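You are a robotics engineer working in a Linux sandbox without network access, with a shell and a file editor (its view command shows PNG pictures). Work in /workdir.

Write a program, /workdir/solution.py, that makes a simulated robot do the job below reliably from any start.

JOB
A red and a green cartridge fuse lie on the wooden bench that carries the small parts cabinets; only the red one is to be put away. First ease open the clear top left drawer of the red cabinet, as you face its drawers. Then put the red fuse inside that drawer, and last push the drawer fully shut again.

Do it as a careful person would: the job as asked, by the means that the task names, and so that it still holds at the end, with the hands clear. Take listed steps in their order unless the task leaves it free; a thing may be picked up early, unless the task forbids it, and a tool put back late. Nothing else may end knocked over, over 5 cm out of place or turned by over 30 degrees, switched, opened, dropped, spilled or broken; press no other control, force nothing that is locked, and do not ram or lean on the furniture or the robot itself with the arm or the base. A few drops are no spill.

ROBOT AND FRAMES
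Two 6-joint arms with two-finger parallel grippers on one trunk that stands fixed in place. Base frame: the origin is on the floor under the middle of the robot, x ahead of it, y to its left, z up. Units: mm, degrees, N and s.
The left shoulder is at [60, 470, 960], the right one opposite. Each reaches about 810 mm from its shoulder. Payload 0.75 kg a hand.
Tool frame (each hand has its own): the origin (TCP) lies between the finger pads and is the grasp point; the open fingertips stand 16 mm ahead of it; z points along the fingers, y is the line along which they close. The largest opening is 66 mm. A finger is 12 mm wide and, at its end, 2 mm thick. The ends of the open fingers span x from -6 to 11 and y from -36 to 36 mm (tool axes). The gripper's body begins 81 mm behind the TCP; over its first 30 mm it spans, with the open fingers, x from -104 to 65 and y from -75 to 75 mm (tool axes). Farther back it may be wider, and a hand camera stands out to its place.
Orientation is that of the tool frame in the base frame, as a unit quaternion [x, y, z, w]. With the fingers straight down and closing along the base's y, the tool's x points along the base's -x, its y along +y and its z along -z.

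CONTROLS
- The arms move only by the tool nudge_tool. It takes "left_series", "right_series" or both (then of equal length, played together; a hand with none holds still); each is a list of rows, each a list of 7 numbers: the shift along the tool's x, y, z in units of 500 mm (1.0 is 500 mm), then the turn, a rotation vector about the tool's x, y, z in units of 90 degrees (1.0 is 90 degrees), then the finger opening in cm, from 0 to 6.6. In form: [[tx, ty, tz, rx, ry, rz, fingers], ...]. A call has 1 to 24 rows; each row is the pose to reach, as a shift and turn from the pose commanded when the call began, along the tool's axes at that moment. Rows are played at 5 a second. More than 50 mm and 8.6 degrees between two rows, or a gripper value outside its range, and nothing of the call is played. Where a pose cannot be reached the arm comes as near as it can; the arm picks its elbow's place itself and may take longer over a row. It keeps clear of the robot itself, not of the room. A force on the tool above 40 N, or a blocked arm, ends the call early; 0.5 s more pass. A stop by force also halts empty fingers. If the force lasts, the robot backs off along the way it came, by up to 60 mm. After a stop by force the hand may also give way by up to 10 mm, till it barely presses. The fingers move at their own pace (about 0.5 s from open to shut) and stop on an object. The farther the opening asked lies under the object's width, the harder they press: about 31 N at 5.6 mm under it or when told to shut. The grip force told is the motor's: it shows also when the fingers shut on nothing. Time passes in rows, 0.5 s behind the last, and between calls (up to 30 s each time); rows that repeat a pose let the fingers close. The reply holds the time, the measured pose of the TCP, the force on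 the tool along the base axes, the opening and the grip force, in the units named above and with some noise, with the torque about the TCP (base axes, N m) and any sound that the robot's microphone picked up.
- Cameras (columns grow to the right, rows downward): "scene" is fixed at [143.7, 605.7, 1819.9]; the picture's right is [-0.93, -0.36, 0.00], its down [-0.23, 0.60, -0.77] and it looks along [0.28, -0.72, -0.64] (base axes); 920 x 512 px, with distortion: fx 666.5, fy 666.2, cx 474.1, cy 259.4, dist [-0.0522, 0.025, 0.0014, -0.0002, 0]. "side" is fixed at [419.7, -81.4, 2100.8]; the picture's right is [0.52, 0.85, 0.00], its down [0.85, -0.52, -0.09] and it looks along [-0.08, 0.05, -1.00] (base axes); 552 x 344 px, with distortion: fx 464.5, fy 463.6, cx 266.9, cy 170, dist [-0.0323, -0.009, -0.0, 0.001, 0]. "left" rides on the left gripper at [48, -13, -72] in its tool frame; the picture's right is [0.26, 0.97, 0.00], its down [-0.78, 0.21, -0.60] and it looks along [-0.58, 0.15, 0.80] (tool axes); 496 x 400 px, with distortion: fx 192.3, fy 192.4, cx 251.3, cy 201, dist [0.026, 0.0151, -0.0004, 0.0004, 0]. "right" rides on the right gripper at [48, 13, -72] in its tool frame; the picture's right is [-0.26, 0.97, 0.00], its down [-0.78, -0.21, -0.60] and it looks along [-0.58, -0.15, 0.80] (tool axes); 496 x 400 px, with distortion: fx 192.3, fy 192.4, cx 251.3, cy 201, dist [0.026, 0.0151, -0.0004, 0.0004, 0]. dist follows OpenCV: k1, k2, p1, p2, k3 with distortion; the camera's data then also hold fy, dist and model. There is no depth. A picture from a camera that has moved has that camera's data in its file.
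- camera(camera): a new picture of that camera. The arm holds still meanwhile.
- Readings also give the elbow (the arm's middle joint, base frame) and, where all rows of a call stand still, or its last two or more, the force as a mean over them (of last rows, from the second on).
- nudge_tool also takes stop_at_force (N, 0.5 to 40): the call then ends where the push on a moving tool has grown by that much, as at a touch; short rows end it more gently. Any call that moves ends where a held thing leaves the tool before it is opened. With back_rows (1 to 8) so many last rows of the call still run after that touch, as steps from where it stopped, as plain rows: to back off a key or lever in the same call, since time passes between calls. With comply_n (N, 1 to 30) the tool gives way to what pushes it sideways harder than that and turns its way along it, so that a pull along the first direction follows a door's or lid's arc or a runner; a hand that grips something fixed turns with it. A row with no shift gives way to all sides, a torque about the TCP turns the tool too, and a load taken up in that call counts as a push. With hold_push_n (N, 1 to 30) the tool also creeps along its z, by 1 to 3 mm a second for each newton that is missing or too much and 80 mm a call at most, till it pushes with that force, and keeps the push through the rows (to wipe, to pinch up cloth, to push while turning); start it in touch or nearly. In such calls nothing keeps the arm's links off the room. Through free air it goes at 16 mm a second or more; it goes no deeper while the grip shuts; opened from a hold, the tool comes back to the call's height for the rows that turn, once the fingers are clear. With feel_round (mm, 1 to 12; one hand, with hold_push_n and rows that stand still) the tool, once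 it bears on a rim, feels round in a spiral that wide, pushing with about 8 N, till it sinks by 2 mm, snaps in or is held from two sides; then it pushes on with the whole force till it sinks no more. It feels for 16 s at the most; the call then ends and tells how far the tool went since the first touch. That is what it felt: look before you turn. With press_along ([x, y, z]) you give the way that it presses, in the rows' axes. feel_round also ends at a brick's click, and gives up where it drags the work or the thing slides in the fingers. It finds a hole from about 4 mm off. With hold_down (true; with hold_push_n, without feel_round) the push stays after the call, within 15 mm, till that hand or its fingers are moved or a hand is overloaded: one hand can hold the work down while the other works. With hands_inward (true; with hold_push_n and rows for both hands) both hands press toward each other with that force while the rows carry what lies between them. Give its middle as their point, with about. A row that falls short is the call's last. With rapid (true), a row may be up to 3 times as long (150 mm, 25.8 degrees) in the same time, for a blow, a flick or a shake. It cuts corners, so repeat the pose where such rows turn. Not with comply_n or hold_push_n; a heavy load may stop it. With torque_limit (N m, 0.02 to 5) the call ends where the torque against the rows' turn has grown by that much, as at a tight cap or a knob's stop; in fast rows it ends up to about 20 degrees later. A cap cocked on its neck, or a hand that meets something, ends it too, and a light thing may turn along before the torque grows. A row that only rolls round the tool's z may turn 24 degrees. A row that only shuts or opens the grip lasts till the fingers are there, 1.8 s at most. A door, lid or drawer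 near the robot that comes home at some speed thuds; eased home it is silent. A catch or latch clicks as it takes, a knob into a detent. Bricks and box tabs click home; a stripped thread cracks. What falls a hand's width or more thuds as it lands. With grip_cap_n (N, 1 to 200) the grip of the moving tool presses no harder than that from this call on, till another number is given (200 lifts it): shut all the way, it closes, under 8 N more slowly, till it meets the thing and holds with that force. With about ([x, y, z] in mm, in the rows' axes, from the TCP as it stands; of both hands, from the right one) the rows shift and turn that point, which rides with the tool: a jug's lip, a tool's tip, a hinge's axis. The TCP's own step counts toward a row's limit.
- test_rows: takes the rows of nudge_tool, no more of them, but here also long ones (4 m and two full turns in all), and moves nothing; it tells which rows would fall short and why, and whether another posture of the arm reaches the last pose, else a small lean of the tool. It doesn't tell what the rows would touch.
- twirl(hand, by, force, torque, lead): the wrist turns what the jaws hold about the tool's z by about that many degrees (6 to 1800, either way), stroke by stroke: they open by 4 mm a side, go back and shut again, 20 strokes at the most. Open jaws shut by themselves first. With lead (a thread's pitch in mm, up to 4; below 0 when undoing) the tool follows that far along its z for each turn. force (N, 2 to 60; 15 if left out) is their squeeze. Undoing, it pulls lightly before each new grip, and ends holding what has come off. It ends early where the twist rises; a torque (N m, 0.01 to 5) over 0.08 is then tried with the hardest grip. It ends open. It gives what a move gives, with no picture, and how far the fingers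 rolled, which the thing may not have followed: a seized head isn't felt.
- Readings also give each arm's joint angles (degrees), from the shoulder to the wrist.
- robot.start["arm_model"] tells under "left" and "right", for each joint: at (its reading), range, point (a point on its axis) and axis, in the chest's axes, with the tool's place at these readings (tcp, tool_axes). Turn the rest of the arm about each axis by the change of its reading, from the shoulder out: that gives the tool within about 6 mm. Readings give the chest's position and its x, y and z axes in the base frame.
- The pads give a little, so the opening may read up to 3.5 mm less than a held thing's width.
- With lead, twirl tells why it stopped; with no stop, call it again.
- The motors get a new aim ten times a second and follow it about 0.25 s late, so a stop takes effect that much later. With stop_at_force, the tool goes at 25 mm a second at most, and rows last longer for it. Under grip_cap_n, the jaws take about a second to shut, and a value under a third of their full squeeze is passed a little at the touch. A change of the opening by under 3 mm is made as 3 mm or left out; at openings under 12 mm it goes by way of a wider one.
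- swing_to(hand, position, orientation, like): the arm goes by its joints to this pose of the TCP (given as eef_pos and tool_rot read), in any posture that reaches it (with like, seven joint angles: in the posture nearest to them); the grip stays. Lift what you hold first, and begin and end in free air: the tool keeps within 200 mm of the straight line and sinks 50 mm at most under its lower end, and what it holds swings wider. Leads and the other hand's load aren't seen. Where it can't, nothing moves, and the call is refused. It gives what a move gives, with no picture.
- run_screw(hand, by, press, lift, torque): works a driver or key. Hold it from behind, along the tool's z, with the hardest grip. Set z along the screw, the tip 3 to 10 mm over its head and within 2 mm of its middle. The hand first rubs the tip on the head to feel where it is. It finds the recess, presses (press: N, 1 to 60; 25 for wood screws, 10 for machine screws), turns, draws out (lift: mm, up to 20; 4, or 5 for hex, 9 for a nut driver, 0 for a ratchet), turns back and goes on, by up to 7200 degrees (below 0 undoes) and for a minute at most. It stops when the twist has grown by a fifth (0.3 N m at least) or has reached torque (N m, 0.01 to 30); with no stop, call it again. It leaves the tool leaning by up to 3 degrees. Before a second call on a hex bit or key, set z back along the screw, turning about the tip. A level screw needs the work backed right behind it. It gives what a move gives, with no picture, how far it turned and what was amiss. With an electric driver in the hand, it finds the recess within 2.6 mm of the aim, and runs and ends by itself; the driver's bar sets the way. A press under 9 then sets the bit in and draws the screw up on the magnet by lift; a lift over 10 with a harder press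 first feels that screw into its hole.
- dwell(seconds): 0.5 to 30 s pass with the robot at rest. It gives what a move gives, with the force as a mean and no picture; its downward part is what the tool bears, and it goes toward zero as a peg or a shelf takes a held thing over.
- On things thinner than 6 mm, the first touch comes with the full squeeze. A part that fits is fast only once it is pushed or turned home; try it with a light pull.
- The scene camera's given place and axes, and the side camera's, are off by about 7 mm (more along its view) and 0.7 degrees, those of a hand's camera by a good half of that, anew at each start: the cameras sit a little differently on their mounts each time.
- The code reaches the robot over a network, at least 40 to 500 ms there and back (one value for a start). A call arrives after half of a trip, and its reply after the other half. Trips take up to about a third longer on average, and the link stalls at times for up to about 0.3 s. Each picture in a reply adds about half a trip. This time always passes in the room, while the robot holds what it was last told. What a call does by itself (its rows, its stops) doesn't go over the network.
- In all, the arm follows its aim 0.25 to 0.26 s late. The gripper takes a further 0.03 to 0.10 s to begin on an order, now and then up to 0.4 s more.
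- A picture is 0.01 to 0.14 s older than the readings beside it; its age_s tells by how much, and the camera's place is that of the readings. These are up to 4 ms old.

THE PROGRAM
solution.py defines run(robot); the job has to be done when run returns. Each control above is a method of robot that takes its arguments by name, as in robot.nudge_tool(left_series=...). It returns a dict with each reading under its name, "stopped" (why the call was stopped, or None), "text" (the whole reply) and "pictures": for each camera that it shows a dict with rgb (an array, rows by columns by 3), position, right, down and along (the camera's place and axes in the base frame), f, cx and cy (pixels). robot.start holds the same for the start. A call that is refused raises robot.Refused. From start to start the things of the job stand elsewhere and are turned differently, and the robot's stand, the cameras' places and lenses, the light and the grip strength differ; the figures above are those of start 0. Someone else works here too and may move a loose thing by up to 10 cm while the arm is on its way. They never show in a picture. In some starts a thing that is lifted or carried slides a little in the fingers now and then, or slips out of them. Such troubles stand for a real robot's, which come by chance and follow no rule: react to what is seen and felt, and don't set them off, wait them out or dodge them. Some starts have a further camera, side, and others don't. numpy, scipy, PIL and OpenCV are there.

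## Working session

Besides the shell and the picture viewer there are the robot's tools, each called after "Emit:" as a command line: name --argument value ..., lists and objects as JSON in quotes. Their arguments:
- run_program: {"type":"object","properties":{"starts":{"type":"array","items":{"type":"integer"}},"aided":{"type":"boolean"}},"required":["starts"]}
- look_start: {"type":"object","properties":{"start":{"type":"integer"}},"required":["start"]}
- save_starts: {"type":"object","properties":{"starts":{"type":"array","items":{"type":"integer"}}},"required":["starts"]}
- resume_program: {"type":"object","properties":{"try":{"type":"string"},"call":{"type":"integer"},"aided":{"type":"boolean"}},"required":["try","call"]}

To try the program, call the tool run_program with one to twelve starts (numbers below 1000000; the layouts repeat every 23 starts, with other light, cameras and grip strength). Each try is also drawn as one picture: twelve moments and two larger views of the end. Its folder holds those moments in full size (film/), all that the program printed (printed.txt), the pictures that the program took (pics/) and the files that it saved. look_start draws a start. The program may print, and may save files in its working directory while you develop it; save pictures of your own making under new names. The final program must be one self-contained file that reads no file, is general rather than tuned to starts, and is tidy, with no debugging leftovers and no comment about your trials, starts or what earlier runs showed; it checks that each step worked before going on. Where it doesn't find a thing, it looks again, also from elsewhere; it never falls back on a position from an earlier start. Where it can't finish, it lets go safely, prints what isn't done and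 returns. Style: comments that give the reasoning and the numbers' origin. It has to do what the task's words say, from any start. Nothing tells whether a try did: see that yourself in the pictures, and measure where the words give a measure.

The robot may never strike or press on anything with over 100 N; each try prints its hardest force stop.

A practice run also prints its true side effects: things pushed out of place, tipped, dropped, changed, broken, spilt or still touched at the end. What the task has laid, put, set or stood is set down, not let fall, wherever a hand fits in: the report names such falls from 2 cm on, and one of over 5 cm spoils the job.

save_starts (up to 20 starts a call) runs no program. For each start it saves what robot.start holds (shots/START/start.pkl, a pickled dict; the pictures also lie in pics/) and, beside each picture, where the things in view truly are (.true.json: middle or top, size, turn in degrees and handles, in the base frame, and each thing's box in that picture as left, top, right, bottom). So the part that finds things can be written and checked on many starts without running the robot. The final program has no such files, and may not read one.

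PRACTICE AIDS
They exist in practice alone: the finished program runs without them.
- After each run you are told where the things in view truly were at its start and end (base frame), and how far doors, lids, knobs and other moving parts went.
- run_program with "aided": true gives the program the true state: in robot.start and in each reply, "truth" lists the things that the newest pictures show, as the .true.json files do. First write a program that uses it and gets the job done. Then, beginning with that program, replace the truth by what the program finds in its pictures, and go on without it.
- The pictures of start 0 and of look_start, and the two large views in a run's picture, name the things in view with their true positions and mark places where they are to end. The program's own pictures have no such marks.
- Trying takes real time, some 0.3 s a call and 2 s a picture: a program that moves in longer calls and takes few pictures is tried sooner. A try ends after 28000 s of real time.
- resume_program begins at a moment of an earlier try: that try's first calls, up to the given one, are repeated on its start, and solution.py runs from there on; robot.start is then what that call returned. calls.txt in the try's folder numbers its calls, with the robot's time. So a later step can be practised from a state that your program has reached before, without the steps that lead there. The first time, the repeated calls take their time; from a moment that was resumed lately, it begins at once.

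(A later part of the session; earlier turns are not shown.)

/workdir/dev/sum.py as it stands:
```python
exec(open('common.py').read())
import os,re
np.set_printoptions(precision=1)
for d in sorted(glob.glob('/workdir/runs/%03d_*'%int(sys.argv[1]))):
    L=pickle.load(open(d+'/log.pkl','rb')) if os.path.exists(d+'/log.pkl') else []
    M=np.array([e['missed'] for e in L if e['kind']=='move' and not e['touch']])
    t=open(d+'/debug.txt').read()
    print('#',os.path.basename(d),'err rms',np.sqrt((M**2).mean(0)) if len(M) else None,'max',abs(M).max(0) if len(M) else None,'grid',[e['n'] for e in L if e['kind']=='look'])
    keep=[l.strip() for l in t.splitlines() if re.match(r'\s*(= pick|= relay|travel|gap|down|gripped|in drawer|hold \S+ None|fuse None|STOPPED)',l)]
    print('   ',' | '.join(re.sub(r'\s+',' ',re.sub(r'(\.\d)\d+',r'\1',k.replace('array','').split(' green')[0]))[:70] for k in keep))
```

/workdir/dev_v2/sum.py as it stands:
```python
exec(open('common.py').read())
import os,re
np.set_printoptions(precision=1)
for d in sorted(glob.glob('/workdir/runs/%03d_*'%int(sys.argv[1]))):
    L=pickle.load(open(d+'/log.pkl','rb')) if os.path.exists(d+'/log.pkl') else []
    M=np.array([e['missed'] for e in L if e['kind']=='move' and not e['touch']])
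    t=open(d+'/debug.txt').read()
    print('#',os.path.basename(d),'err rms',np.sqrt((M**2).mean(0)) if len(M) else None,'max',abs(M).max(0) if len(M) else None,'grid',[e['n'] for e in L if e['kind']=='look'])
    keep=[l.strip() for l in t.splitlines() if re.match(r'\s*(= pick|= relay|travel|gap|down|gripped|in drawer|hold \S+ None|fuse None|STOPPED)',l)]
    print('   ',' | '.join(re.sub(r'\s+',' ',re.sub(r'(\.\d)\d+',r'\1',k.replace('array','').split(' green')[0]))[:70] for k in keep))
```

Emit:
run_program --starts '[467,468,469,470,471,472,473,474]'

```text
start 467: the program ran to its end; ended at 259 s after 107 calls; force stops 0; side effects: none; picture: runs/021_start467/film.png
truly, at the start (base frame, mm): top left connector cabinet drawer middle [613.0, -5.0, 1108.0], slid to 0.0 (shut 0.0, open 125.0); cartridge fuse middle [394.0, 128.0, 870.0], turned 64.0 degrees; top left terminal cabinet drawer middle [613.0, 445.0, 1108.0], slid to 0.0 (shut 0.0, open 125.0); second left terminal cabinet drawer middle [613.0, 445.0, 1035.0], slid to 0.0 (shut 0.0, open 125.0); wire nut middle [595.0, 366.0, 1030.0], turned 5.0 degrees; top second terminal cabinet drawer middle [613.0, 348.0, 1108.0], slid to 0.0 (shut 0.0, open 125.0); second second terminal cabinet drawer middle [613.0, 348.0, 1035.0], slid to 0.0 (shut 0.0, open 125.0); top right connector cabinet drawer middle [613.0, -296.0, 1108.0], slid to 0.0 (shut 0.0, open 125.0); third left terminal cabinet drawer middle [613.0, 445.0, 962.0], slid to 0.0 (shut 0.0, open 125.0); second right connector cabinet drawer middle [613.0, -296.0, 1035.0], slid to 0.0 (shut 0.0, open 125.0); top third terminal cabinet drawer middle [613.0, 251.0, 1108.0], slid to 0.0 (shut 0.0, open 125.0); third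 second terminal cabinet drawer middle [613.0, 348.0, 962.0], slid to 0.0 (shut 0.0, open 125.0); second third terminal cabinet drawer middle [613.0, 251.0, 1035.0], slid to 0.0 (shut 0.0, open 125.0); cartridge fuse middle [499.0, 270.0, 870.0], turned -180.0 degrees; wire nut middle [601.0, 234.0, 1030.0], turned -1.0 degrees; third right connector cabinet drawer middle [613.0, -296.0, 962.0], slid to 0.0 (shut 0.0, open 125.0)
truly, at the end (base frame, mm): top left connector cabinet drawer middle [613.0, -5.0, 1108.0], slid to -0.0 (shut 0.0, open 125.0); cartridge fuse middle [608.0, 3.0, 1101.0], turned -177.0 degrees; top left terminal cabinet drawer middle [613.0, 445.0, 1108.0], slid to 0.0 (shut 0.0, open 125.0); second left terminal cabinet drawer middle [613.0, 445.0, 1035.0], slid to 0.0 (shut 0.0, open 125.0); top second terminal cabinet drawer middle [613.0, 348.0, 1108.0], slid to 0.0 (shut 0.0, open 125.0); top right connector cabinet drawer middle [613.0, -296.0, 1108.0], slid to 0.0 (shut 0.0, open 125.0); second second terminal cabinet drawer middle [613.0, 348.0, 1035.0], slid to 0.0 (shut 0.0, open 125.0); third left terminal cabinet drawer middle [613.0, 445.0, 962.0], slid to 0.0 (shut 0.0, open 125.0); second right connector cabinet drawer middle [613.0, -296.0, 1035.0], slid to 0.0 (shut 0.0, open 125.0); top third terminal cabinet drawer middle [613.0, 251.0, 1108.0], slid to 0.0 (shut 0.0, open 125.0); third second terminal cabinet drawer middle [613.0, 348.0, 962.0], slid to 0.0 (shut 0.0, open 125.0); second third terminal cabinet drawer middle [613.0, 251.0, 1035.0], slid to 0.0 (shut 0.0, open 125.0); cartridge fuse middle [499.0, 270.0, 870.0], turned -180.0 degrees; third right connector cabinet drawer middle [613.0, -296.0, 962.0],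 slid to 0.0 (shut 0.0, open 125.0); top third connector cabinet drawer middle [613.0, -199.0, 1108.0], slid to 0.0 (shut 0.0, open 125.0); bottom left terminal cabinet drawer middle [613.0, 445.0, 889.0], slid to 0.0 (shut 0.0, open 125.0)
truly, parts that move: top left connector cabinet drawer slides from 0 (shut) to 125 (open) mm: 0 at the start, 0 to 121.7 on the way, -0 at the end; top left terminal cabinet drawer slides from 0 (shut) to 125 (open) mm: 0 at the start, 0 to 0 on the way, 0 at the end; second left terminal cabinet drawer slides from 0 (shut) to 125 (open) mm: 0 at the start, 0 to 0 on the way, 0 at the end; top second terminal cabinet drawer slides from 0 (shut) to 125 (open) mm: 0 at the start, 0 to 0 on the way, 0 at the end; second second terminal cabinet drawer slides from 0 (shut) to 125 (open) mm: 0 at the start, 0 to 0 on the way, 0 at the end; top right connector cabinet drawer slides from 0 (shut) to 125 (open) mm: 0 at the start, 0 to 0 on the way, 0 at the end; third left terminal cabinet drawer slides from 0 (shut) to 125 (open) mm: 0 at the start, 0 to 0 on the way, 0 at the end; second right connector cabinet drawer slides from 0 (shut) to 125 (open) mm: 0 at the start, 0 to 0 on the way, 0 at the end
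  SOUND heard: click [-23.   0.  -0.]

start 468: the program ran to its end; ended at 296 s after 107 calls; force stops 0; side effects: none; picture: runs/021_start468/film.png
truly, at the start (base frame, mm): top left connector cabinet drawer middle [563.0, -5.0, 1108.0], slid to 0.0 (shut 0.0, open 125.0); cartridge fuse middle [344.0, 351.0, 870.0], turned 29.0 degrees; top left terminal cabinet drawer middle [563.0, 445.0, 1108.0], slid to 0.0 (shut 0.0, open 125.0); second left terminal cabinet drawer middle [563.0, 445.0, 1035.0], slid to 0.0 (shut 0.0, open 125.0); top second terminal cabinet drawer middle [563.0, 348.0, 1108.0], slid to 0.0 (shut 0.0, open 125.0); wire nut middle [545.0, 366.0, 1030.0], turned 5.0 degrees; cartridge fuse middle [390.0, 403.0, 870.0], turned -180.0 degrees; second second terminal cabinet drawer middle [563.0, 348.0, 1035.0], slid to 0.0 (shut 0.0, open 125.0); top right connector cabinet drawer middle [563.0, -296.0, 1108.0], slid to 0.0 (shut 0.0, open 125.0); third left terminal cabinet drawer middle [563.0, 445.0, 962.0], slid to 0.0 (shut 0.0, open 125.0); second right connector cabinet drawer middle [563.0, -296.0, 1035.0], slid to 0.0 (shut 0.0, open 125.0); top third terminal cabinet drawer middle [563.0, 251.0, 1108.0], slid to 0.0 (shut 0.0, open 125.0); third second terminal cabinet drawer middle [563.0, 348.0, 962.0], slid to 0.0 (shut 0.0, open 125.0); second third terminal cabinet drawer middle [563.0, 251.0, 1035.0], slid to 0.0 (shut 0.0, open 125.0); wire nut middle [551.0, 234.0, 1030.0], turned -1.0 degrees; third right connector cabinet drawer middle [563.0, -296.0, 962.0], slid to 0.0 (shut 0.0, open 125.0)
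truly, at the end (base frame, mm): top left connector cabinet drawer middle [563.0, -5.0, 1108.0], slid to -0.0 (shut 0.0, open 125.0); cartridge fuse middle [558.0, 4.0, 1101.0], turned -173.0 degrees; top left terminal cabinet drawer middle [563.0, 445.0, 1108.0], slid to 0.0 (shut 0.0, open 125.0); second left terminal cabinet drawer middle [563.0, 445.0, 1035.0], slid to 0.0 (shut 0.0, open 125.0); top second terminal cabinet drawer middle [563.0, 348.0, 1108.0], slid to 0.0 (shut 0.0, open 125.0); cartridge fuse middle [390.0, 403.0, 870.0], turned -180.0 degrees; second second terminal cabinet drawer middle [563.0, 348.0, 1035.0], slid to 0.0 (shut 0.0, open 125.0); top right connector cabinet drawer middle [563.0, -296.0, 1108.0], slid to 0.0 (shut 0.0, open 125.0); third left terminal cabinet drawer middle [563.0, 445.0, 962.0], slid to 0.0 (shut 0.0, open 125.0); second right connector cabinet drawer middle [563.0, -296.0, 1035.0], slid to 0.0 (shut 0.0, open 125.0); top third terminal cabinet drawer middle [563.0, 251.0, 1108.0], slid to 0.0 (shut 0.0, open 125.0); third second terminal cabinet drawer middle [563.0, 348.0, 962.0], slid to 0.0 (shut 0.0, open 125.0); second third terminal cabinet drawer middle [563.0, 251.0, 1035.0], slid to 0.0 (shut 0.0, open 125.0); third right connector cabinet drawer middle [563.0, -296.0, 962.0], slid to 0.0 (shut 0.0, open 125.0); bottom left terminal cabinet drawer middle [563.0, 445.0, 889.0], slid to 0.0 (shut 0.0, open 125.0); top third connector cabinet drawer middle [563.0, -199.0, 1108.0], slid to 0.0 (shut 0.0, open 125.0)
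truly, parts that move: top left connector cabinet drawer slides from 0 (shut) to 125 (open) mm: 0 at the start, 0 to 122.6 on the way, -0 at the end; top left terminal cabinet drawer slides from 0 (shut) to 125 (open) mm: 0 at the start, 0 to 0 on the way, 0 at the end; second left terminal cabinet drawer slides from 0 (shut) to 125 (open) mm: 0 at the start, 0 to 0 on the way, 0 at the end; top second terminal cabinet drawer slides from 0 (shut) to 125 (open) mm: 0 at the start, 0 to 0 on the way, 0 at the end; second second terminal cabinet drawer slides from 0 (shut) to 125 (open) mm: 0 at the start, 0 to 0 on the way, 0 at the end; top right connector cabinet drawer slides from 0 (shut) to 125 (open) mm: 0 at the start, 0 to 0 on the way, 0 at the end; third left terminal cabinet drawer slides from 0 (shut) to 125 (open) mm: 0 at the start, 0 to 0 on the way, 0 at the end; second right connector cabinet drawer slides from 0 (shut) to 125 (open) mm: 0 at the start, 0 to 0 on the way, 0 at the end
  SOUND heard: click [-21.  -1.  -2.]

start 469: the program ran to its end; ended at 187 s after 70 calls; force stops 0; side effects: none; picture: runs/021_start469/film.png
truly, at the start (base frame, mm): top left connector cabinet drawer middle [613.0, -5.0, 1108.0], slid to 0.0 (shut 0.0, open 125.0); cartridge fuse middle [415.0, -6.0, 870.0], turned -22.0 degrees; top left terminal cabinet drawer middle [613.0, 445.0, 1108.0], slid to 0.0 (shut 0.0, open 125.0); second left terminal cabinet drawer middle [613.0, 445.0, 1035.0], slid to 0.0 (shut 0.0, open 125.0); top second terminal cabinet drawer middle [613.0, 348.0, 1108.0], slid to 0.0 (shut 0.0, open 125.0); wire nut middle [595.0, 366.0, 1030.0], turned 5.0 degrees; wire nut middle [601.0, -313.0, 1103.0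], turned 2.0 degrees; second second terminal cabinet drawer middle [613.0, 348.0, 1035.0], slid to 0.0 (shut 0.0, open 125.0); wire nut middle [597.0, -313.0, 1030.0], turned -4.0 degrees; top right connector cabinet drawer middle [613.0, -296.0, 1108.0], slid to 0.0 (shut 0.0, open 125.0); wire nut middle [612.0, 331.0, 1030.0], turned -2.0 degrees; third left terminal cabinet drawer middle [613.0, 445.0, 962.0], slid to 0.0 (shut 0.0, open 125.0); second right connector cabinet drawer middle [613.0, -296.0, 1035.0], slid to 0.0 (shut 0.0, open 125.0); top third terminal cabinet drawer middle [613.0, 251.0, 1108.0], slid to 0.0 (shut 0.0, open 125.0); wire nut middle [601.0, 331.0, 957.0], turned 1.0 degrees; third second terminal cabinet drawer middle [613.0, 348.0, 962.0], slid to 0.0 (shut 0.0, open 125.0)
truly, at the end (base frame, mm): top left connector cabinet drawer middle [613.0, -5.0, 1108.0], slid to -0.0 (shut 0.0, open 125.0); cartridge fuse middle [644.0, 16.0, 1101.0], turned -5.0 degrees; top left terminal cabinet drawer middle [613.0, 445.0, 1108.0], slid to 0.0 (shut 0.0, open 125.0); second left terminal cabinet drawer middle [613.0, 445.0, 1035.0], slid to 0.0 (shut 0.0, open 125.0); top second terminal cabinet drawer middle [613.0, 348.0, 1108.0], slid to 0.0 (shut 0.0, open 125.0); second second terminal cabinet drawer middle [613.0, 348.0, 1035.0], slid to 0.0 (shut 0.0, open 125.0); top right connector cabinet drawer middle [613.0, -296.0, 1108.0], slid to 0.0 (shut 0.0, open 125.0); third left terminal cabinet drawer middle [613.0, 445.0, 962.0], slid to 0.0 (shut 0.0, open 125.0); second right connector cabinet drawer middle [613.0, -296.0, 1035.0], slid to 0.0 (shut 0.0, open 125.0); top third terminal cabinet drawer middle [613.0, 251.0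, 1108.0], slid to 0.0 (shut 0.0, open 125.0); third second terminal cabinet drawer middle [613.0, 348.0, 962.0], slid to 0.0 (shut 0.0, open 125.0); second third terminal cabinet drawer middle [613.0, 251.0, 1035.0], slid to 0.0 (shut 0.0, open 125.0); third right connector cabinet drawer middle [613.0, -296.0, 962.0], slid to 0.0 (shut 0.0, open 125.0); bottom left terminal cabinet drawer middle [613.0, 445.0, 889.0], slid to 0.0 (shut 0.0, open 125.0); top third connector cabinet drawer middle [613.0, -199.0, 1108.0], slid to 0.0 (shut 0.0, open 125.0); third third terminal cabinet drawer middle [613.0, 251.0, 962.0], slid to 0.0 (shut 0.0, open 125.0)
truly, parts that move: top left connector cabinet drawer slides from 0 (shut) to 125 (open) mm: 0 at the start, 0 to 124.8 on the way, -0 at the end; top left terminal cabinet drawer slides from 0 (shut) to 125 (open) mm: 0 at the start, 0 to 0 on the way, 0 at the end; second left terminal cabinet drawer slides from 0 (shut) to 125 (open) mm: 0 at the start, 0 to 0 on the way, 0 at the end; top second terminal cabinet drawer slides from 0 (shut) to 125 (open) mm: 0 at the start, 0 to 0 on the way, 0 at the end; second second terminal cabinet drawer slides from 0 (shut) to 125 (open) mm: 0 at the start, 0 to 0 on the way, 0 at the end; top right connector cabinet drawer slides from 0 (shut) to 125 (open) mm: 0 at the start, 0 to 0 on the way, 0 at the end; third left terminal cabinet drawer slides from 0 (shut) to 125 (open) mm: 0 at the start, 0 to 0 on the way, 0 at the end; second right connector cabinet drawer slides from 0 (shut) to 125 (open) mm: 0 at the start, 0 to 0 on the way, 0 at the end
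  SOUND heard: click [-19.   0.   0.]

start 470: the program ran to its end; ended at 178 s after 70 calls; force stops 0; side effects: none; picture: runs/021_start470/film.png
truly, at the start (base frame, mm): top left connector cabinet drawer middle [563.0, -5.0, 1108.0], slid to 0.0 (shut 0.0, open 125.0); cartridge fuse middle [373.0, 25.0, 870.0], turned 70.0 degrees; top left terminal cabinet drawer middle [563.0, 445.0, 1108.0], slid to 0.0 (shut 0.0, open 125.0); second left terminal cabinet drawer middle [563.0, 445.0, 1035.0], slid to 0.0 (shut 0.0, open 125.0); top second terminal cabinet drawer middle [563.0, 348.0, 1108.0], slid to 0.0 (shut 0.0, open 125.0); wire nut middle [545.0, 366.0, 1030.0], turned 5.0 degrees; second second terminal cabinet drawer middle [563.0, 348.0, 1035.0], slid to 0.0 (shut 0.0, open 125.0); top right connector cabinet drawer middle [563.0, -296.0, 1108.0], slid to 0.0 (shut 0.0, open 125.0); wire nut middle [553.0, -278.0, 1103.0], turned 3.0 degrees; third left terminal cabinet drawer middle [563.0, 445.0, 962.0], slid to 0.0 (shut 0.0, open 125.0); second right connector cabinet drawer middle [563.0, -296.0, 1035.0], slid to 0.0 (shut 0.0, open 125.0); top third terminal cabinet drawer middle [563.0, 251.0, 1108.0], slid to 0.0 (shut 0.0, open 125.0); third second terminal cabinet drawer middle [563.0, 348.0, 962.0], slid to 0.0 (shut 0.0, open 125.0); wire nut middle [557.0, 234.0, 1103.0], turned -3.0 degrees; second third terminal cabinet drawer middle [563.0, 251.0, 1035.0], slid to 0.0 (shut 0.0, open 125.0); wire nut middle [551.0, 234.0, 1030.0], turned -1.0 degrees
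truly, at the end (base frame, mm): top left connector cabinet drawer middle [563.0, -5.0, 1108.0], slid to -0.0 (shut 0.0, open 125.0); cartridge fuse middle [557.0, 1.0, 1101.0], turned 10.0 degrees; top left terminal cabinet drawer middle [563.0, 445.0, 1108.0], slid to 0.0 (shut 0.0, open 125.0); second left terminal cabinet drawer middle [563.0, 445.0, 1035.0], slid to 0.0 (shut 0.0, open 125.0); top second terminal cabinet drawer middle [563.0, 348.0, 1108.0], slid to 0.0 (shut 0.0, open 125.0); wire nut middle [545.0, 366.0, 1030.0], turned 5.0 degrees; second second terminal cabinet drawer middle [563.0, 348.0, 1035.0], slid to 0.0 (shut 0.0, open 125.0); top right connector cabinet drawer middle [563.0, -296.0, 1108.0], slid to 0.0 (shut 0.0, open 125.0); third left terminal cabinet drawer middle [563.0, 445.0, 962.0], slid to 0.0 (shut 0.0, open 125.0); second right connector cabinet drawer middle [563.0, -296.0, 1035.0], slid to 0.0 (shut 0.0, open 125.0); top third terminal cabinet drawer middle [563.0, 251.0, 1108.0], slid to 0.0 (shut 0.0, open 125.0); third second terminal cabinet drawer middle [563.0, 348.0, 962.0], slid to 0.0 (shut 0.0, open 125.0); wire nut middle [557.0, 234.0, 1103.0], turned -3.0 degrees; second third terminal cabinet drawer middle [563.0, 251.0, 1035.0], slid to 0.0 (shut 0.0, open 125.0); wire nut middle [551.0, 234.0, 1030.0], turned -1.0 degrees; third right connector cabinet drawer middle [563.0, -296.0, 962.0], slid to 0.0 (shut 0.0, open 125.0)
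truly, parts that move: top left connector cabinet drawer slides from 0 (shut) to 125 (open) mm: 0 at the start, 0 to 123 on the way, -0 at the end; top left terminal cabinet drawer slides from 0 (shut) to 125 (open) mm: 0 at the start, 0 to 0 on the way, 0 at the end; second left terminal cabinet drawer slides from 0 (shut) to 125 (open) mm: 0 at the start, 0 to 0 on the way, 0 at the end; top second terminal cabinet drawer slides from 0 (shut) to 125 (open) mm: 0 at the start, 0 to 0 on the way, 0 at the end; second second terminal cabinet drawer slides from 0 (shut) to 125 (open) mm: 0 at the start, 0 to 0 on the way, 0 at the end; top right connector cabinet drawer slides from 0 (shut) to 125 (open) mm: 0 at the start, 0 to 0 on the way, 0 at the end; third left terminal cabinet drawer slides from 0 (shut) to 125 (open) mm: 0 at the start, 0 to 0 on the way, 0 at the end; second right connector cabinet drawer slides from 0 (shut) to 125 (open) mm: 0 at the start, 0 to 0 on the way, 0 at the end
  SOUND heard: click [-20.  -1.  -1.]

start 471: the program ran to its end; ended at 255 s after 103 calls; force stops 0; side effects: none; picture: runs/021_start471/film.png
truly, at the start (base frame, mm): top left connector cabinet drawer middle [563.0, -55.0, 1108.0], slid to 0.0 (shut 0.0, open 125.0); cartridge fuse middle [324.0, 169.0, 870.0], turned -54.0 degrees; top left terminal cabinet drawer middle [563.0, 395.0, 1108.0], slid to 0.0 (shut 0.0, open 125.0); wire nut middle [551.0, -363.0, 1103.0], turned 2.0 degrees; top right connector cabinet drawer middle [563.0, -346.0, 1108.0], slid to 0.0 (shut 0.0, open 125.0); wire nut middle [547.0, -363.0, 1030.0], turned -4.0 degrees; second left terminal cabinet drawer middle [563.0, 395.0, 1035.0], slid to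 0.0 (shut 0.0, open 125.0); second right connector cabinet drawer middle [563.0, -346.0, 1035.0], slid to 0.0 (shut 0.0, open 125.0); top second terminal cabinet drawer middle [563.0, 298.0, 1108.0], slid to 0.0 (shut 0.0, open 125.0); cartridge fuse middle [390.0, 340.0, 870.0], turned -180.0 degrees; third left terminal cabinet drawer middle [563.0, 395.0, 962.0], slid to 0.0 (shut 0.0, open 125.0); second second terminal cabinet drawer middle [563.0, 298.0, 1035.0], slid to 0.0 (shut 0.0, open 125.0); top third connector cabinet drawer middle [563.0, -249.0, 1108.0], slid to 0.0 (shut 0.0, open 125.0); third right connector cabinet drawer middle [563.0, -346.0, 962.0], slid to 0.0 (shut 0.0, open 125.0); second third connector cabinet drawer middle [563.0, -249.0, 1035.0], slid to 0.0 (shut 0.0, open 125.0); wire nut middle [550.0, -232.0, 1030.0], turned 2.0 degrees
truly, at the end (base frame, mm): top left connector cabinet drawer middle [563.0, -55.0, 1108.0], slid to -0.0 (shut 0.0, open 125.0); cartridge fuse middle [557.0, -54.0, 1101.0], turned 178.0 degrees; top left terminal cabinet drawer middle [563.0, 395.0, 1108.0], slid to 0.0 (shut 0.0, open 125.0); top right connector cabinet drawer middle [563.0, -346.0, 1108.0], slid to 0.0 (shut 0.0, open 125.0); second left terminal cabinet drawer middle [563.0, 395.0, 1035.0], slid to 0.0 (shut 0.0, open 125.0); second right connector cabinet drawer middle [563.0, -346.0, 1035.0], slid to 0.0 (shut 0.0, open 125.0); top second terminal cabinet drawer middle [563.0, 298.0, 1108.0], slid to 0.0 (shut 0.0, open 125.0); cartridge fuse middle [390.0, 340.0, 870.0], turned -180.0 degrees; third left terminal cabinet drawer middle [563.0, 395.0, 962.0], slid to 0.0 (shut 0.0, open 125.0); second second terminal cabinet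 drawer middle [563.0, 298.0, 1035.0], slid to 0.0 (shut 0.0, open 125.0); top third connector cabinet drawer middle [563.0, -249.0, 1108.0], slid to 0.0 (shut 0.0, open 125.0); third right connector cabinet drawer middle [563.0, -346.0, 962.0], slid to 0.0 (shut 0.0, open 125.0); second third connector cabinet drawer middle [563.0, -249.0, 1035.0], slid to 0.0 (shut 0.0, open 125.0); third second terminal cabinet drawer middle [563.0, 298.0, 962.0], slid to 0.0 (shut 0.0, open 125.0); top third terminal cabinet drawer middle [563.0, 201.0, 1108.0], slid to 0.0 (shut 0.0, open 125.0); bottom left terminal cabinet drawer middle [563.0, 395.0, 889.0], slid to 0.0 (shut 0.0, open 125.0)
truly, parts that move: top left connector cabinet drawer slides from 0 (shut) to 125 (open) mm: 0 at the start, 0 to 120.9 on the way, -0 at the end; top left terminal cabinet drawer slides from 0 (shut) to 125 (open) mm: 0 at the start, 0 to 0 on the way, 0 at the end; top right connector cabinet drawer slides from 0 (shut) to 125 (open) mm: 0 at the start, 0 to 0 on the way, 0 at the end; second left terminal cabinet drawer slides from 0 (shut) to 125 (open) mm: 0 at the start, 0 to 0 on the way, 0 at the end; second right connector cabinet drawer slides from 0 (shut) to 125 (open) mm: 0 at the start, 0 to 0 on the way, 0 at the end; top second terminal cabinet drawer slides from 0 (shut) to 125 (open) mm: 0 at the start, 0 to 0 on the way, 0 at the end; third left terminal cabinet drawer slides from 0 (shut) to 125 (open) mm: 0 at the start, 0 to 0 on the way, 0 at the end; second second terminal cabinet drawer slides from 0 (shut) to 125 (open) mm: 0 at the start, 0 to 0 on the way, 0 at the end
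  SOUND heard: click [-21.   0.  -4.]

start 472: the program ran to its end; ended at 178 s after 69 calls; force stops 0; side effects: none; picture: runs/021_start472/film.png
truly, at the start (base frame, mm): top left connector cabinet drawer middle [563.0, -5.0, 1108.0], slid to 0.0 (shut 0.0, open 125.0); cartridge fuse middle [414.0, 36.0, 870.0], turned 11.0 degrees; top left terminal cabinet drawer middle [563.0, 445.0, 1108.0], slid to 0.0 (shut 0.0, open 125.0); second left terminal cabinet drawer middle [563.0, 445.0, 1035.0], slid to 0.0 (shut 0.0, open 125.0); top second terminal cabinet drawer middle [563.0, 348.0, 1108.0], slid to 0.0 (shut 0.0, open 125.0); wire nut middle [545.0, 366.0, 1030.0], turned 5.0 degrees; second second terminal cabinet drawer middle [563.0, 348.0, 1035.0], slid to 0.0 (shut 0.0, open 125.0); top right connector cabinet drawer middle [563.0, -296.0, 1108.0], slid to 0.0 (shut 0.0, open 125.0); wire nut middle [562.0, 331.0, 1030.0], turned -2.0 degrees; third left terminal cabinet drawer middle [563.0, 445.0, 962.0], slid to 0.0 (shut 0.0, open 125.0); second right connector cabinet drawer middle [563.0, -296.0, 1035.0], slid to 0.0 (shut 0.0, open 125.0); top third terminal cabinet drawer middle [563.0, 251.0, 1108.0], slid to 0.0 (shut 0.0, open 125.0); third second terminal cabinet drawer middle [563.0, 348.0, 962.0], slid to 0.0 (shut 0.0, open 125.0); second third terminal cabinet drawer middle [563.0, 251.0, 1035.0], slid to 0.0 (shut 0.0, open 125.0); third right connector cabinet drawer middle [563.0, -296.0, 962.0], slid to 0.0 (shut 0.0, open 125.0); bottom left terminal cabinet drawer middle [563.0, 445.0, 889.0], slid to 0.0 (shut 0.0, open 125.0)
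truly, at the end (base frame, mm): top left connector cabinet drawer middle [563.0, -5.0, 1108.0], slid to -0.0 (shut 0.0, open 125.0); cartridge fuse middle [560.0, 2.0, 1101.0], turned -5.0 degrees; top left terminal cabinet drawer middle [563.0, 445.0, 1108.0], slid to 0.0 (shut 0.0, open 125.0); second left terminal cabinet drawer middle [563.0, 445.0, 1035.0], slid to 0.0 (shut 0.0, open 125.0); top second terminal cabinet drawer middle [563.0, 348.0, 1108.0], slid to 0.0 (shut 0.0, open 125.0); wire nut middle [545.0, 366.0, 1030.0], turned 5.0 degrees; second second terminal cabinet drawer middle [563.0, 348.0, 1035.0], slid to 0.0 (shut 0.0, open 125.0); top right connector cabinet drawer middle [563.0, -296.0, 1108.0], slid to 0.0 (shut 0.0, open 125.0); wire nut middle [562.0, 331.0, 1030.0], turned -2.0 degrees; third left terminal cabinet drawer middle [563.0, 445.0, 962.0], slid to 0.0 (shut 0.0, open 125.0); second right connector cabinet drawer middle [563.0, -296.0, 1035.0], slid to 0.0 (shut 0.0, open 125.0); top third terminal cabinet drawer middle [563.0, 251.0, 1108.0], slid to 0.0 (shut 0.0, open 125.0); third second terminal cabinet drawer middle [563.0, 348.0, 962.0], slid to 0.0 (shut 0.0, open 125.0); second third terminal cabinet drawer middle [563.0, 251.0, 1035.0], slid to 0.0 (shut 0.0, open 125.0); third right connector cabinet drawer middle [563.0, -296.0, 962.0], slid to 0.0 (shut 0.0, open 125.0); bottom left terminal cabinet drawer middle [563.0, 445.0, 889.0], slid to 0.0 (shut 0.0, open 125.0)
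truly, parts that move: top left connector cabinet drawer slides from 0 (shut) to 125 (open) mm: 0 at the start, 0 to 122.8 on the way, -0 at the end; top left terminal cabinet drawer slides from 0 (shut) to 125 (open) mm: 0 at the start, 0 to 0 on the way, 0 at the end; second left terminal cabinet drawer slides from 0 (shut) to 125 (open) mm: 0 at the start, 0 to 0 on the way, 0 at the end; top second terminal cabinet drawer slides from 0 (shut) to 125 (open) mm: 0 at the start, 0 to 0 on the way, 0 at the end; second second terminal cabinet drawer slides from 0 (shut) to 125 (open) mm: 0 at the start, 0 to 0 on the way, 0 at the end; top right connector cabinet drawer slides from 0 (shut) to 125 (open) mm: 0 at the start, 0 to 0 on the way, 0 at the end; third left terminal cabinet drawer slides from 0 (shut) to 125 (open) mm: 0 at the start, 0 to 0 on the way, 0 at the end; second right connector cabinet drawer slides from 0 (shut) to 125 (open) mm: 0 at the start, 0 to 0 on the way, 0 at the end
  SOUND heard: click [-17.   1.  -6.]

start 473: the program ran to its end; ended at 293 s after 119 calls; force stops 0; side effects: none; picture: runs/021_start473/film.png
truly, at the start (base frame, mm): top left connector cabinet drawer middle [563.0, -5.0, 1108.0], slid to 0.0 (shut 0.0, open 125.0); cartridge fuse middle [402.0, 162.0, 870.0], turned 170.0 degrees; top left terminal cabinet drawer middle [563.0, 445.0, 1108.0], slid to 0.0 (shut 0.0, open 125.0); second left terminal cabinet drawer middle [563.0, 445.0, 1035.0], slid to 0.0 (shut 0.0, open 125.0); top second terminal cabinet drawer middle [563.0, 348.0, 1108.0], slid to 0.0 (shut 0.0, open 125.0); wire nut middle [545.0, 366.0, 1030.0], turned 5.0 degrees; cartridge fuse middle [390.0, 404.0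, 870.0], turned -180.0 degrees; second second terminal cabinet drawer middle [563.0, 348.0, 1035.0], slid to 0.0 (shut 0.0, open 125.0); top right connector cabinet drawer middle [563.0, -296.0, 1108.0], slid to 0.0 (shut 0.0, open 125.0); third left terminal cabinet drawer middle [563.0, 445.0, 962.0], slid to 0.0 (shut 0.0, open 125.0); second right connector cabinet drawer middle [563.0, -296.0, 1035.0], slid to 0.0 (shut 0.0, open 125.0); top third terminal cabinet drawer middle [563.0, 251.0, 1108.0], slid to 0.0 (shut 0.0, open 125.0); third second terminal cabinet drawer middle [563.0, 348.0, 962.0], slid to 0.0 (shut 0.0, open 125.0); wire nut middle [557.0, 234.0, 1103.0], turned -3.0 degrees; second third terminal cabinet drawer middle [563.0, 251.0, 1035.0], slid to 0.0 (shut 0.0, open 125.0); wire nut middle [551.0, 234.0, 1030.0], turned -1.0 degrees
truly, at the end (base frame, mm): top left connector cabinet drawer middle [563.0, -5.0, 1108.0], slid to -0.0 (shut 0.0, open 125.0); cartridge fuse middle [553.0, -1.0, 1101.0], turned -171.0 degrees; top left terminal cabinet drawer middle [563.0, 445.0, 1108.0], slid to 0.0 (shut 0.0, open 125.0); second left terminal cabinet drawer middle [563.0, 445.0, 1035.0], slid to 0.0 (shut 0.0, open 125.0); top second terminal cabinet drawer middle [563.0, 348.0, 1108.0], slid to 0.0 (shut 0.0, open 125.0); cartridge fuse middle [390.0, 404.0, 870.0], turned -180.0 degrees; top right connector cabinet drawer middle [563.0, -296.0, 1108.0], slid to 0.0 (shut 0.0, open 125.0); second second terminal cabinet drawer middle [563.0, 348.0, 1035.0], slid to 0.0 (shut 0.0, open 125.0); third left terminal cabinet drawer middle [563.0, 445.0, 962.0], slid to 0.0 (shut 0.0, open 125.0); second right connector cabinet drawer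 middle [563.0, -296.0, 1035.0], slid to 0.0 (shut 0.0, open 125.0); top third terminal cabinet drawer middle [563.0, 251.0, 1108.0], slid to 0.0 (shut 0.0, open 125.0); third second terminal cabinet drawer middle [563.0, 348.0, 962.0], slid to 0.0 (shut 0.0, open 125.0); wire nut middle [557.0, 234.0, 1103.0], turned -3.0 degrees; second third terminal cabinet drawer middle [563.0, 251.0, 1035.0], slid to 0.0 (shut 0.0, open 125.0); third right connector cabinet drawer middle [563.0, -296.0, 962.0], slid to 0.0 (shut 0.0, open 125.0); top third connector cabinet drawer middle [563.0, -199.0, 1108.0], slid to 0.0 (shut 0.0, open 125.0)
truly, parts that move: top left connector cabinet drawer slides from 0 (shut) to 125 (open) mm: 0 at the start, 0 to 120 on the way, -0 at the end; top left terminal cabinet drawer slides from 0 (shut) to 125 (open) mm: 0 at the start, 0 to 0 on the way, 0 at the end; second left terminal cabinet drawer slides from 0 (shut) to 125 (open) mm: 0 at the start, 0 to 0 on the way, 0 at the end; top second terminal cabinet drawer slides from 0 (shut) to 125 (open) mm: 0 at the start, 0 to 0 on the way, 0 at the end; second second terminal cabinet drawer slides from 0 (shut) to 125 (open) mm: 0 at the start, 0 to 0 on the way, 0 at the end; top right connector cabinet drawer slides from 0 (shut) to 125 (open) mm: 0 at the start, 0 to 0 on the way, 0 at the end; third left terminal cabinet drawer slides from 0 (shut) to 125 (open) mm: 0 at the start, 0 to 0 on the way, 0 at the end; second right connector cabinet drawer slides from 0 (shut) to 125 (open) mm: 0 at the start, 0 to 0 on the way, 0 at the end
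  LOST at [-141.   92. -134.]
  STOPPED stopped in row 13 (left hand): the held thing left the tool; the commanded pose is now the measured one [-141.   92. -134.]
  SOUND heard: click [-20.   1.  -0.]

start 474: the program ran to its end; ended at 211 s after 95 calls; force stops 0; side effects: none; picture: runs/021_start474/film.png
truly, at the start (base frame, mm): top left connector cabinet drawer middle [613.0, 45.0, 1108.0], slid to 0.0 (shut 0.0, open 125.0); cartridge fuse middle [481.0, -12.0, 870.0], turned -73.0 degrees; top left terminal cabinet drawer middle [613.0, 495.0, 1108.0], slid to 0.0 (shut 0.0, open 125.0); top second terminal cabinet drawer middle [613.0, 399.0, 1108.0], slid to 0.0 (shut 0.0, open 125.0); wire nut middle [595.0, 416.0, 1030.0], turned 5.0 degrees; second left terminal cabinet drawer middle [613.0, 495.0, 1035.0], slid to 0.0 (shut 0.0, open 125.0); second second terminal cabinet drawer middle [613.0, 399.0, 1035.0], slid to 0.0 (shut 0.0, open 125.0); wire nut middle [612.0, 381.0, 1030.0], turned -2.0 degrees; top third terminal cabinet drawer middle [613.0, 301.0, 1108.0], slid to 0.0 (shut 0.0, open 125.0); third left terminal cabinet drawer middle [613.0, 495.0, 962.0], slid to 0.0 (shut 0.0, open 125.0); wire nut middle [601.0, 381.0, 957.0], turned 1.0 degrees; third second terminal cabinet drawer middle [613.0, 399.0, 962.0], slid to 0.0 (shut 0.0, open 125.0); second third terminal cabinet drawer middle [613.0, 301.0, 1035.0], slid to 0.0 (shut 0.0, open 125.0); top right connector cabinet drawer middle [613.0, -245.0, 1108.0], slid to 0.0 (shut 0.0, open 125.0); second right connector cabinet drawer middle [613.0, -245.0, 1035.0], slid to 0.0 (shut 0.0, open 125.0); third third terminal cabinet drawer middle [613.0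, 301.0, 962.0], slid to 0.0 (shut 0.0, open 125.0)
truly, at the end (base frame, mm): top left connector cabinet drawer middle [613.0, 45.0, 1108.0], slid to -0.0 (shut 0.0, open 125.0); cartridge fuse middle [603.0, 44.0, 1101.0], turned 0.0 degrees; top left connector cabinet drawer inside top [615.0, 45.0, 1091.0], turned -90.0 degrees; top left terminal cabinet drawer middle [613.0, 495.0, 1108.0], slid to 0.0 (shut 0.0, open 125.0); top second terminal cabinet drawer middle [613.0, 399.0, 1108.0], slid to 0.0 (shut 0.0, open 125.0); second left terminal cabinet drawer middle [613.0, 495.0, 1035.0], slid to 0.0 (shut 0.0, open 125.0); second second terminal cabinet drawer middle [613.0, 399.0, 1035.0], slid to 0.0 (shut 0.0, open 125.0); top third terminal cabinet drawer middle [613.0, 301.0, 1108.0], slid to 0.0 (shut 0.0, open 125.0); third left terminal cabinet drawer middle [613.0, 495.0, 962.0], slid to 0.0 (shut 0.0, open 125.0); third second terminal cabinet drawer middle [613.0, 399.0, 962.0], slid to 0.0 (shut 0.0, open 125.0); second third terminal cabinet drawer middle [613.0, 301.0, 1035.0], slid to 0.0 (shut 0.0, open 125.0); top right connector cabinet drawer middle [613.0, -245.0, 1108.0], slid to 0.0 (shut 0.0, open 125.0); second right connector cabinet drawer middle [613.0, -245.0, 1035.0], slid to 0.0 (shut 0.0, open 125.0); third third terminal cabinet drawer middle [613.0, 301.0, 962.0], slid to 0.0 (shut 0.0, open 125.0); bottom left terminal cabinet drawer middle [613.0, 495.0, 889.0], slid to 0.0 (shut 0.0, open 125.0); top right terminal cabinet drawer middle [613.0, 205.0, 1108.0], slid to 0.0 (shut 0.0, open 125.0)
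truly, parts that move: top left connector cabinet drawer slides from 0 (shut) to 125 (open) mm: 0 at the start, 0 to 124 on the way, -0 at the end; top left terminal cabinet drawer slides from 0 (shut) to 125 (open) mm: 0 at the start, 0 to 0 on the way, 0 at the end; top second terminal cabinet drawer slides from 0 (shut) to 125 (open) mm: 0 at the start, 0 to 0 on the way, 0 at the end; second left terminal cabinet drawer slides from 0 (shut) to 125 (open) mm: 0 at the start, 0 to 0 on the way, 0 at the end; second second terminal cabinet drawer slides from 0 (shut) to 125 (open) mm: 0 at the start, 0 to 0 on the way, 0 at the end; top third terminal cabinet drawer slides from 0 (shut) to 125 (open) mm: 0 at the start, 0 to 0 on the way, 0 at the end; third left terminal cabinet drawer slides from 0 (shut) to 125 (open) mm: 0 at the start, 0 to 0 on the way, 0 at the end; third second terminal cabinet drawer slides from 0 (shut) to 125 (open) mm: 0 at the start, 0 to 0 on the way, 0 at the end
  SOUND heard: click [-22.   0.  -1.]
```

```bash
cd /workdir/dev; cp -r /workdir/dev /workdir/dev_v3 2>/dev/null; cat p1_base.py p2_vision.py p3_arm.py p4_plan.py p5_job.py | grep -v '#DEBUG' > /tmp/final.py; wc /tmp/final.py; for f in p1_base.py p2_vision.py p3_arm.py p4_plan.py p5_job.py; do grep -v '#DEBUG' $f | awk -v f=$f 'length>99{print f": "length": "$0}'; done; python -m pyflakes /tmp/final.py 2>&1 | head; python - <<'E'
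import ast,re,collections
s=open('/tmp/final.py').read()
t=ast.parse(s)
loads=collections.Counter(); stores=collections.Counter()
for n in ast.walk(t):
    if isinstance(n,ast.Name): (loads if isinstance(n.ctx,ast.Load) else stores)[n.id]+=1
    elif isinstance(n,ast.Attribute): (loads if isinstance(n.ctx,ast.Load) else stores)[n.attr]+=1
    elif isinstance(n,(ast.FunctionDef,ast.ClassDef)): stores[n.name]+=1
print('never loaded',[k for k in stores if not loads[k]])
for f in ast.walk(t):
    if isinstance(f,ast.FunctionDef):
        L={n.id for n in ast.walk(f) if isinstance(n,ast.Name) and isinstance(n.ctx,ast.Load)}
        S={n.id for n in ast.walk(f) if isinstance(n,ast.Name) and isinstance(n.ctx,ast.Store)}|{a.arg for a in f.args.args}
        if S-L-{'_','self'}: print(f.name,S-L-{'_','self'})
print([ (i+1) for i,l in enumerate(s.splitlines()) if l.rstrip()!=l])
E
```

```text
 1527  9546 72259 /tmp/final.py
p2_vision.py: 101:     paint = (view.warm > 0.38) & (view.warm - cv2.erode(view.warm, np.ones((9, 9), np.uint8)) > 0.25)
p2_vision.py: 104:             total += np.clip(smooth_at(light, uv + gap) - smooth_at(light, uv - gap), -0.1, 0.5).mean(1)
p3_arm.py: 103:         forearm = wrist[..., None, :] + np.linspace(0.1, 1, 6)[:, None] * (elbow - wrist)[..., None, :]
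p3_arm.py: 100:         lever = (self.link.upper * np.cos(q[1]) + 0.4 * self.link.fore * np.cos(q[1] + q[2])) / 1000
p3_arm.py: 100:             rows = np.c_[(tcp - start) @ start_axes / 500, rotvec(start_axes.T @ axes) / (90 * DEG),
p3_arm.py: 101:         return np.array([row for a, b in zip(rows, rows[1:]) for row in self.rows_between(a, b, 40)])
p3_arm.py: 109:             headway = np.linalg.norm(end - before) - np.linalg.norm(end - self.link.forward(self.reading)[0])
p3_arm.py: 100:             if not (loaded and self.held is None or self.reading[2] < SHAKY_BEND and headway > 1.5):
p3_arm.py: 104:             return -(cost * gone).sum(1) / 600 - 0.02 * gone.sum(1) - 4 * ((bends / spread) ** 2).sum(1)
p4_plan.py: 100:     bite = (FUSE_RADIUS - 5 * slope[..., 0] - 10.5 * slope[..., 1]) / np.maximum(slope[..., 2], 0.1)
p4_plan.py: 100:         best = search(lambda grasps, _: -judge(grasps)[1], wanted + [heading, 0, 0, 0], allowed / 2,
p4_plan.py: 102:         cost += 0.02 * (depth[:, 0] - 220) ** 2 + 6 * (((stances - grasp) / steps)[:, 3:] ** 2).sum(1)
p4_plan.py: 105:         cost += np.min([next_cost(middle, yaw + end - 15 * DEG) + next_cost(middle, yaw + end + 15 * DEG)
p4_plan.py: 105:             return -cost_of(stances, 6 + 2 * len(way))[0] - 4 * (((stances - above) / steps) ** 2).sum(1)
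p5_job.py: 102:         return np.array([[DRAWER_FRONT - TIP[2] - out, 0, 0, 0, 90 * DEG, self.roll] for out in outs])
p5_job.py: 101:         if self.check_hold(arm, arm.look()) and np.linalg.norm(arm.held.middle - planned.middle) < 6:
p5_job.py: 100:         for shift in ((0, 0, 0), (-20, 30 * arm.side, 25), (-35, 0, 10), (-45, -25 * arm.side, 15)):
p5_job.py: 100:             lying = find_resting(arm.look(), "red", (-self.room.travel, 0), (-35, 35), DRAWER_FLOOR)
python3.13: No module named pyflakes
never loaded ['matrix', 'run', '__init__', '_']
[]
```

```bash
cd /workdir/dev; python sum.py 21 | cut -c1-900
```

```text
# 021_start467 err rms [0.5 0.5 1.7] max [1.1 1.4 3.8] grid [192, 52, 33, 37, 0, 208, 74, 0, 0, 87, 25, 0, 0, 0, 27, 47, 30, 73, 67, 25, 0]
    travel 3.2 120.6 2.8 | = pick right True [-149.7 123.6 -253.4] [64. 38. 0.] | = pick left False [-113.7 192.7 -251.9] [58. 18.8 -0.5] | gripped 16.7 [ 0.8 -1.1 1.6] | = relay to [-125.8 87.8 -244.5] [232.7 11.3 4. ] | = pick right True [-124.5 56.1 -246.5] [56.4 38.9 4.2] | gripped 16.6 [0.5 0.7 2.5] | down [-0.3 0.1 -1.2] | in drawer (([-54.3, 5.8, -23.4]), 4) [(0.9, 0.1, True)] | gap 2.0 True
# 021_start468 err rms [0.5 0.8 2.4] max [1.2 1.6 4.1] grid [195, 131, 106, 303, 92, 0, 25, 52, 0, 40, 0, 0, 0, 52, 32, 29, 136, 130, 92, 98]
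    fuse None | travel 1.3 122.8 2.6 | = pick left False [-152. 353. -247.9] [213.1 8.2 1.7] | gripped 16.6 [1.1 0.4 1.3] | = relay to [-116.2 123. -244.1] [35. 5.4 2.6] | = pick right True [-108.3 121.6 -249.9] [29.1 37.8 0.3] | gripped 16.6 [1.4 1.7 2.7] | down [-0.3 -0.5 -0.3] | in drawer (([-53.2, 8.1, -23.8]), 8) [(0.8, 0.3, True)] | gap 1.4 True
# 021_start469 err rms [0.5 0.5 3. ] max [1.  0.7 5.7] grid [137, 247, 81, 52, 65, 0, 0, 50, 70, 56, 126, 104, 42, 46]
    travel 2.2 122.3 2.6 | fuse None | = pick left True [-101.9 3.7 -249.2] [339.4 38.3 0.4] | gripped 16.6 [ 0.2 -1.4 -0.3] | down [-0.5 1. 2. ] | in drawer (([-65. , -8.2, -20.8]), 174) [(1.0, 0.8, True)] | gap -0.2 True
# 021_start470 err rms [0.6 0.8 1.8] max [1.2 1.6 5.2] grid [263, 71, 52, 63, 0, 0, 0, 60, 47, 38, 157, 146, 116, 101]
    travel 3.2 122.8 2.6 | fuse None | = pick right True [-130.1 35.5 -251.8] [67.9 37.6 -0.1] | gripped 16.7 [ 0.6 -0. 2.6] | down [ 0.2 1. -0.2] | in drawer (([-56.4, 2.7, -20.1]), 10) [(0.9, 0.4, True)] | gap -0.2 True
# 021_start471 err rms [0.5 0.6 1.7] max [1.3 1.7 3. ] grid [159, 132, 104, 212, 144, 0, 0, 72, 0, 83, 0, 0, 41, 36, 36, 115, 115, 89, 91]
    fuse None | travel 3.4 121.0 2.4 | = pick left False [-180.4 223.5 -248.4] [126.9 19.1 0.5] | gripped 16.8 [ 0.5 -0.3 -0.3] | = relay to [-111.6 167.5 -246.8] [37.9 18.9 -0.2] | = pick right True [-106.2 128.5 -249. ] [34.2 37.9 0.3] | gripped 16.8 [0.4 0.7 2.5] | down [ 0. -0.4 0.3] | in drawer (([-53.3, -0.6, -25.1]), -2) [(0.9, 0.8, True)] | gap -0.2 True
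# 021_start472 err rms [0.5 0.6 2.2] max [1.  1.3 4.6] grid [244, 154, 128, 96, 0, 31, 72, 52, 57, 158, 147, 107, 103]
    travel 3.6 122.5 2.7 | fuse None | = pick right True [ -61.1 42.2 -245.7] [ 9. 38. 0.] | gripped 16.6 [-0.2 0.8 2.2] | down [-0.9 -1. -0.6] | in drawer (([-53.3, 5.8, -24.3]), -4) [(0.9, 0.5, True)] | gap -1.0 True
# 021_start473 err rms [0.7 0.9 1.3] max [1.7 2.2 3.3] grid [247, 143, 129, 245, 60, 0, 0, 0, 48, 95, 0, 0, 46, 0, 97, 0, 0, 59, 55, 38, 151, 143, 102, 93]
    fuse None | travel 2.5 120.0 2.8 | = pick left False [ -89.7 157.8 -246.8] [349.5 14.1 -0.2] | gripped 16.6 [ 1.6 -0.5 2.2] | = relay to [-114.9 -57.3 -246. ] [318.9 25.2 2.8] | STOPPED stopped in row 13 (left hand): the held thing left the tool; t | = pick left False [-115.2 147.5 -248.1] [319.7 15.6 5.8] | gripped 16.6 [ 0.6 -1.6 3.2] | = relay to [-134.4 6.1 -244.7] [341.5 14.1 4. ] | = pick right True [-131.4 -62. -247.7] [330.3 38. 0. ] | gripped 16.6 [-1.2 2.9 4.4] | down [-0.5 0.4 0.3] | in drawer (([-57.8, 1.9, -21.6]), 10) [(0.9, 0.3, True)] | gap 0.1 True
# 021_start474 err rms [0.6 0.8 0.6] max [1.4 2.  1. ] grid [252, 256, 84, 64, 54, 34, 0, 30, 91, 0, 28, 0, 0, 46, 51, 52, 124, 99, 43, 43]
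    travel 3.6 122.8 2.5 | fuse None | = pick left True [ -71. -64.3 -245.9] [286.8 45.4 10.8] | = pick left False [ -63.9 -50.9 -251.6] [291.9 40.3 20.6] | gripped 15.5 [ 1.2 -1.7 6.7] | = relay to [-118. 222.9 -240.6] [295.5 41.8 19.8] | = pick left True [-107.1 351. -254.8] [305.4 38.5 0.5] | gripped 16.5 [1.5 0.8 3.6] | down [-1.5 -0.2 1.8] | in drawer (([-62.7, -2.4, -21.3]), 0) [(0.9, 0.4, True)] | gap 1.8 True
```

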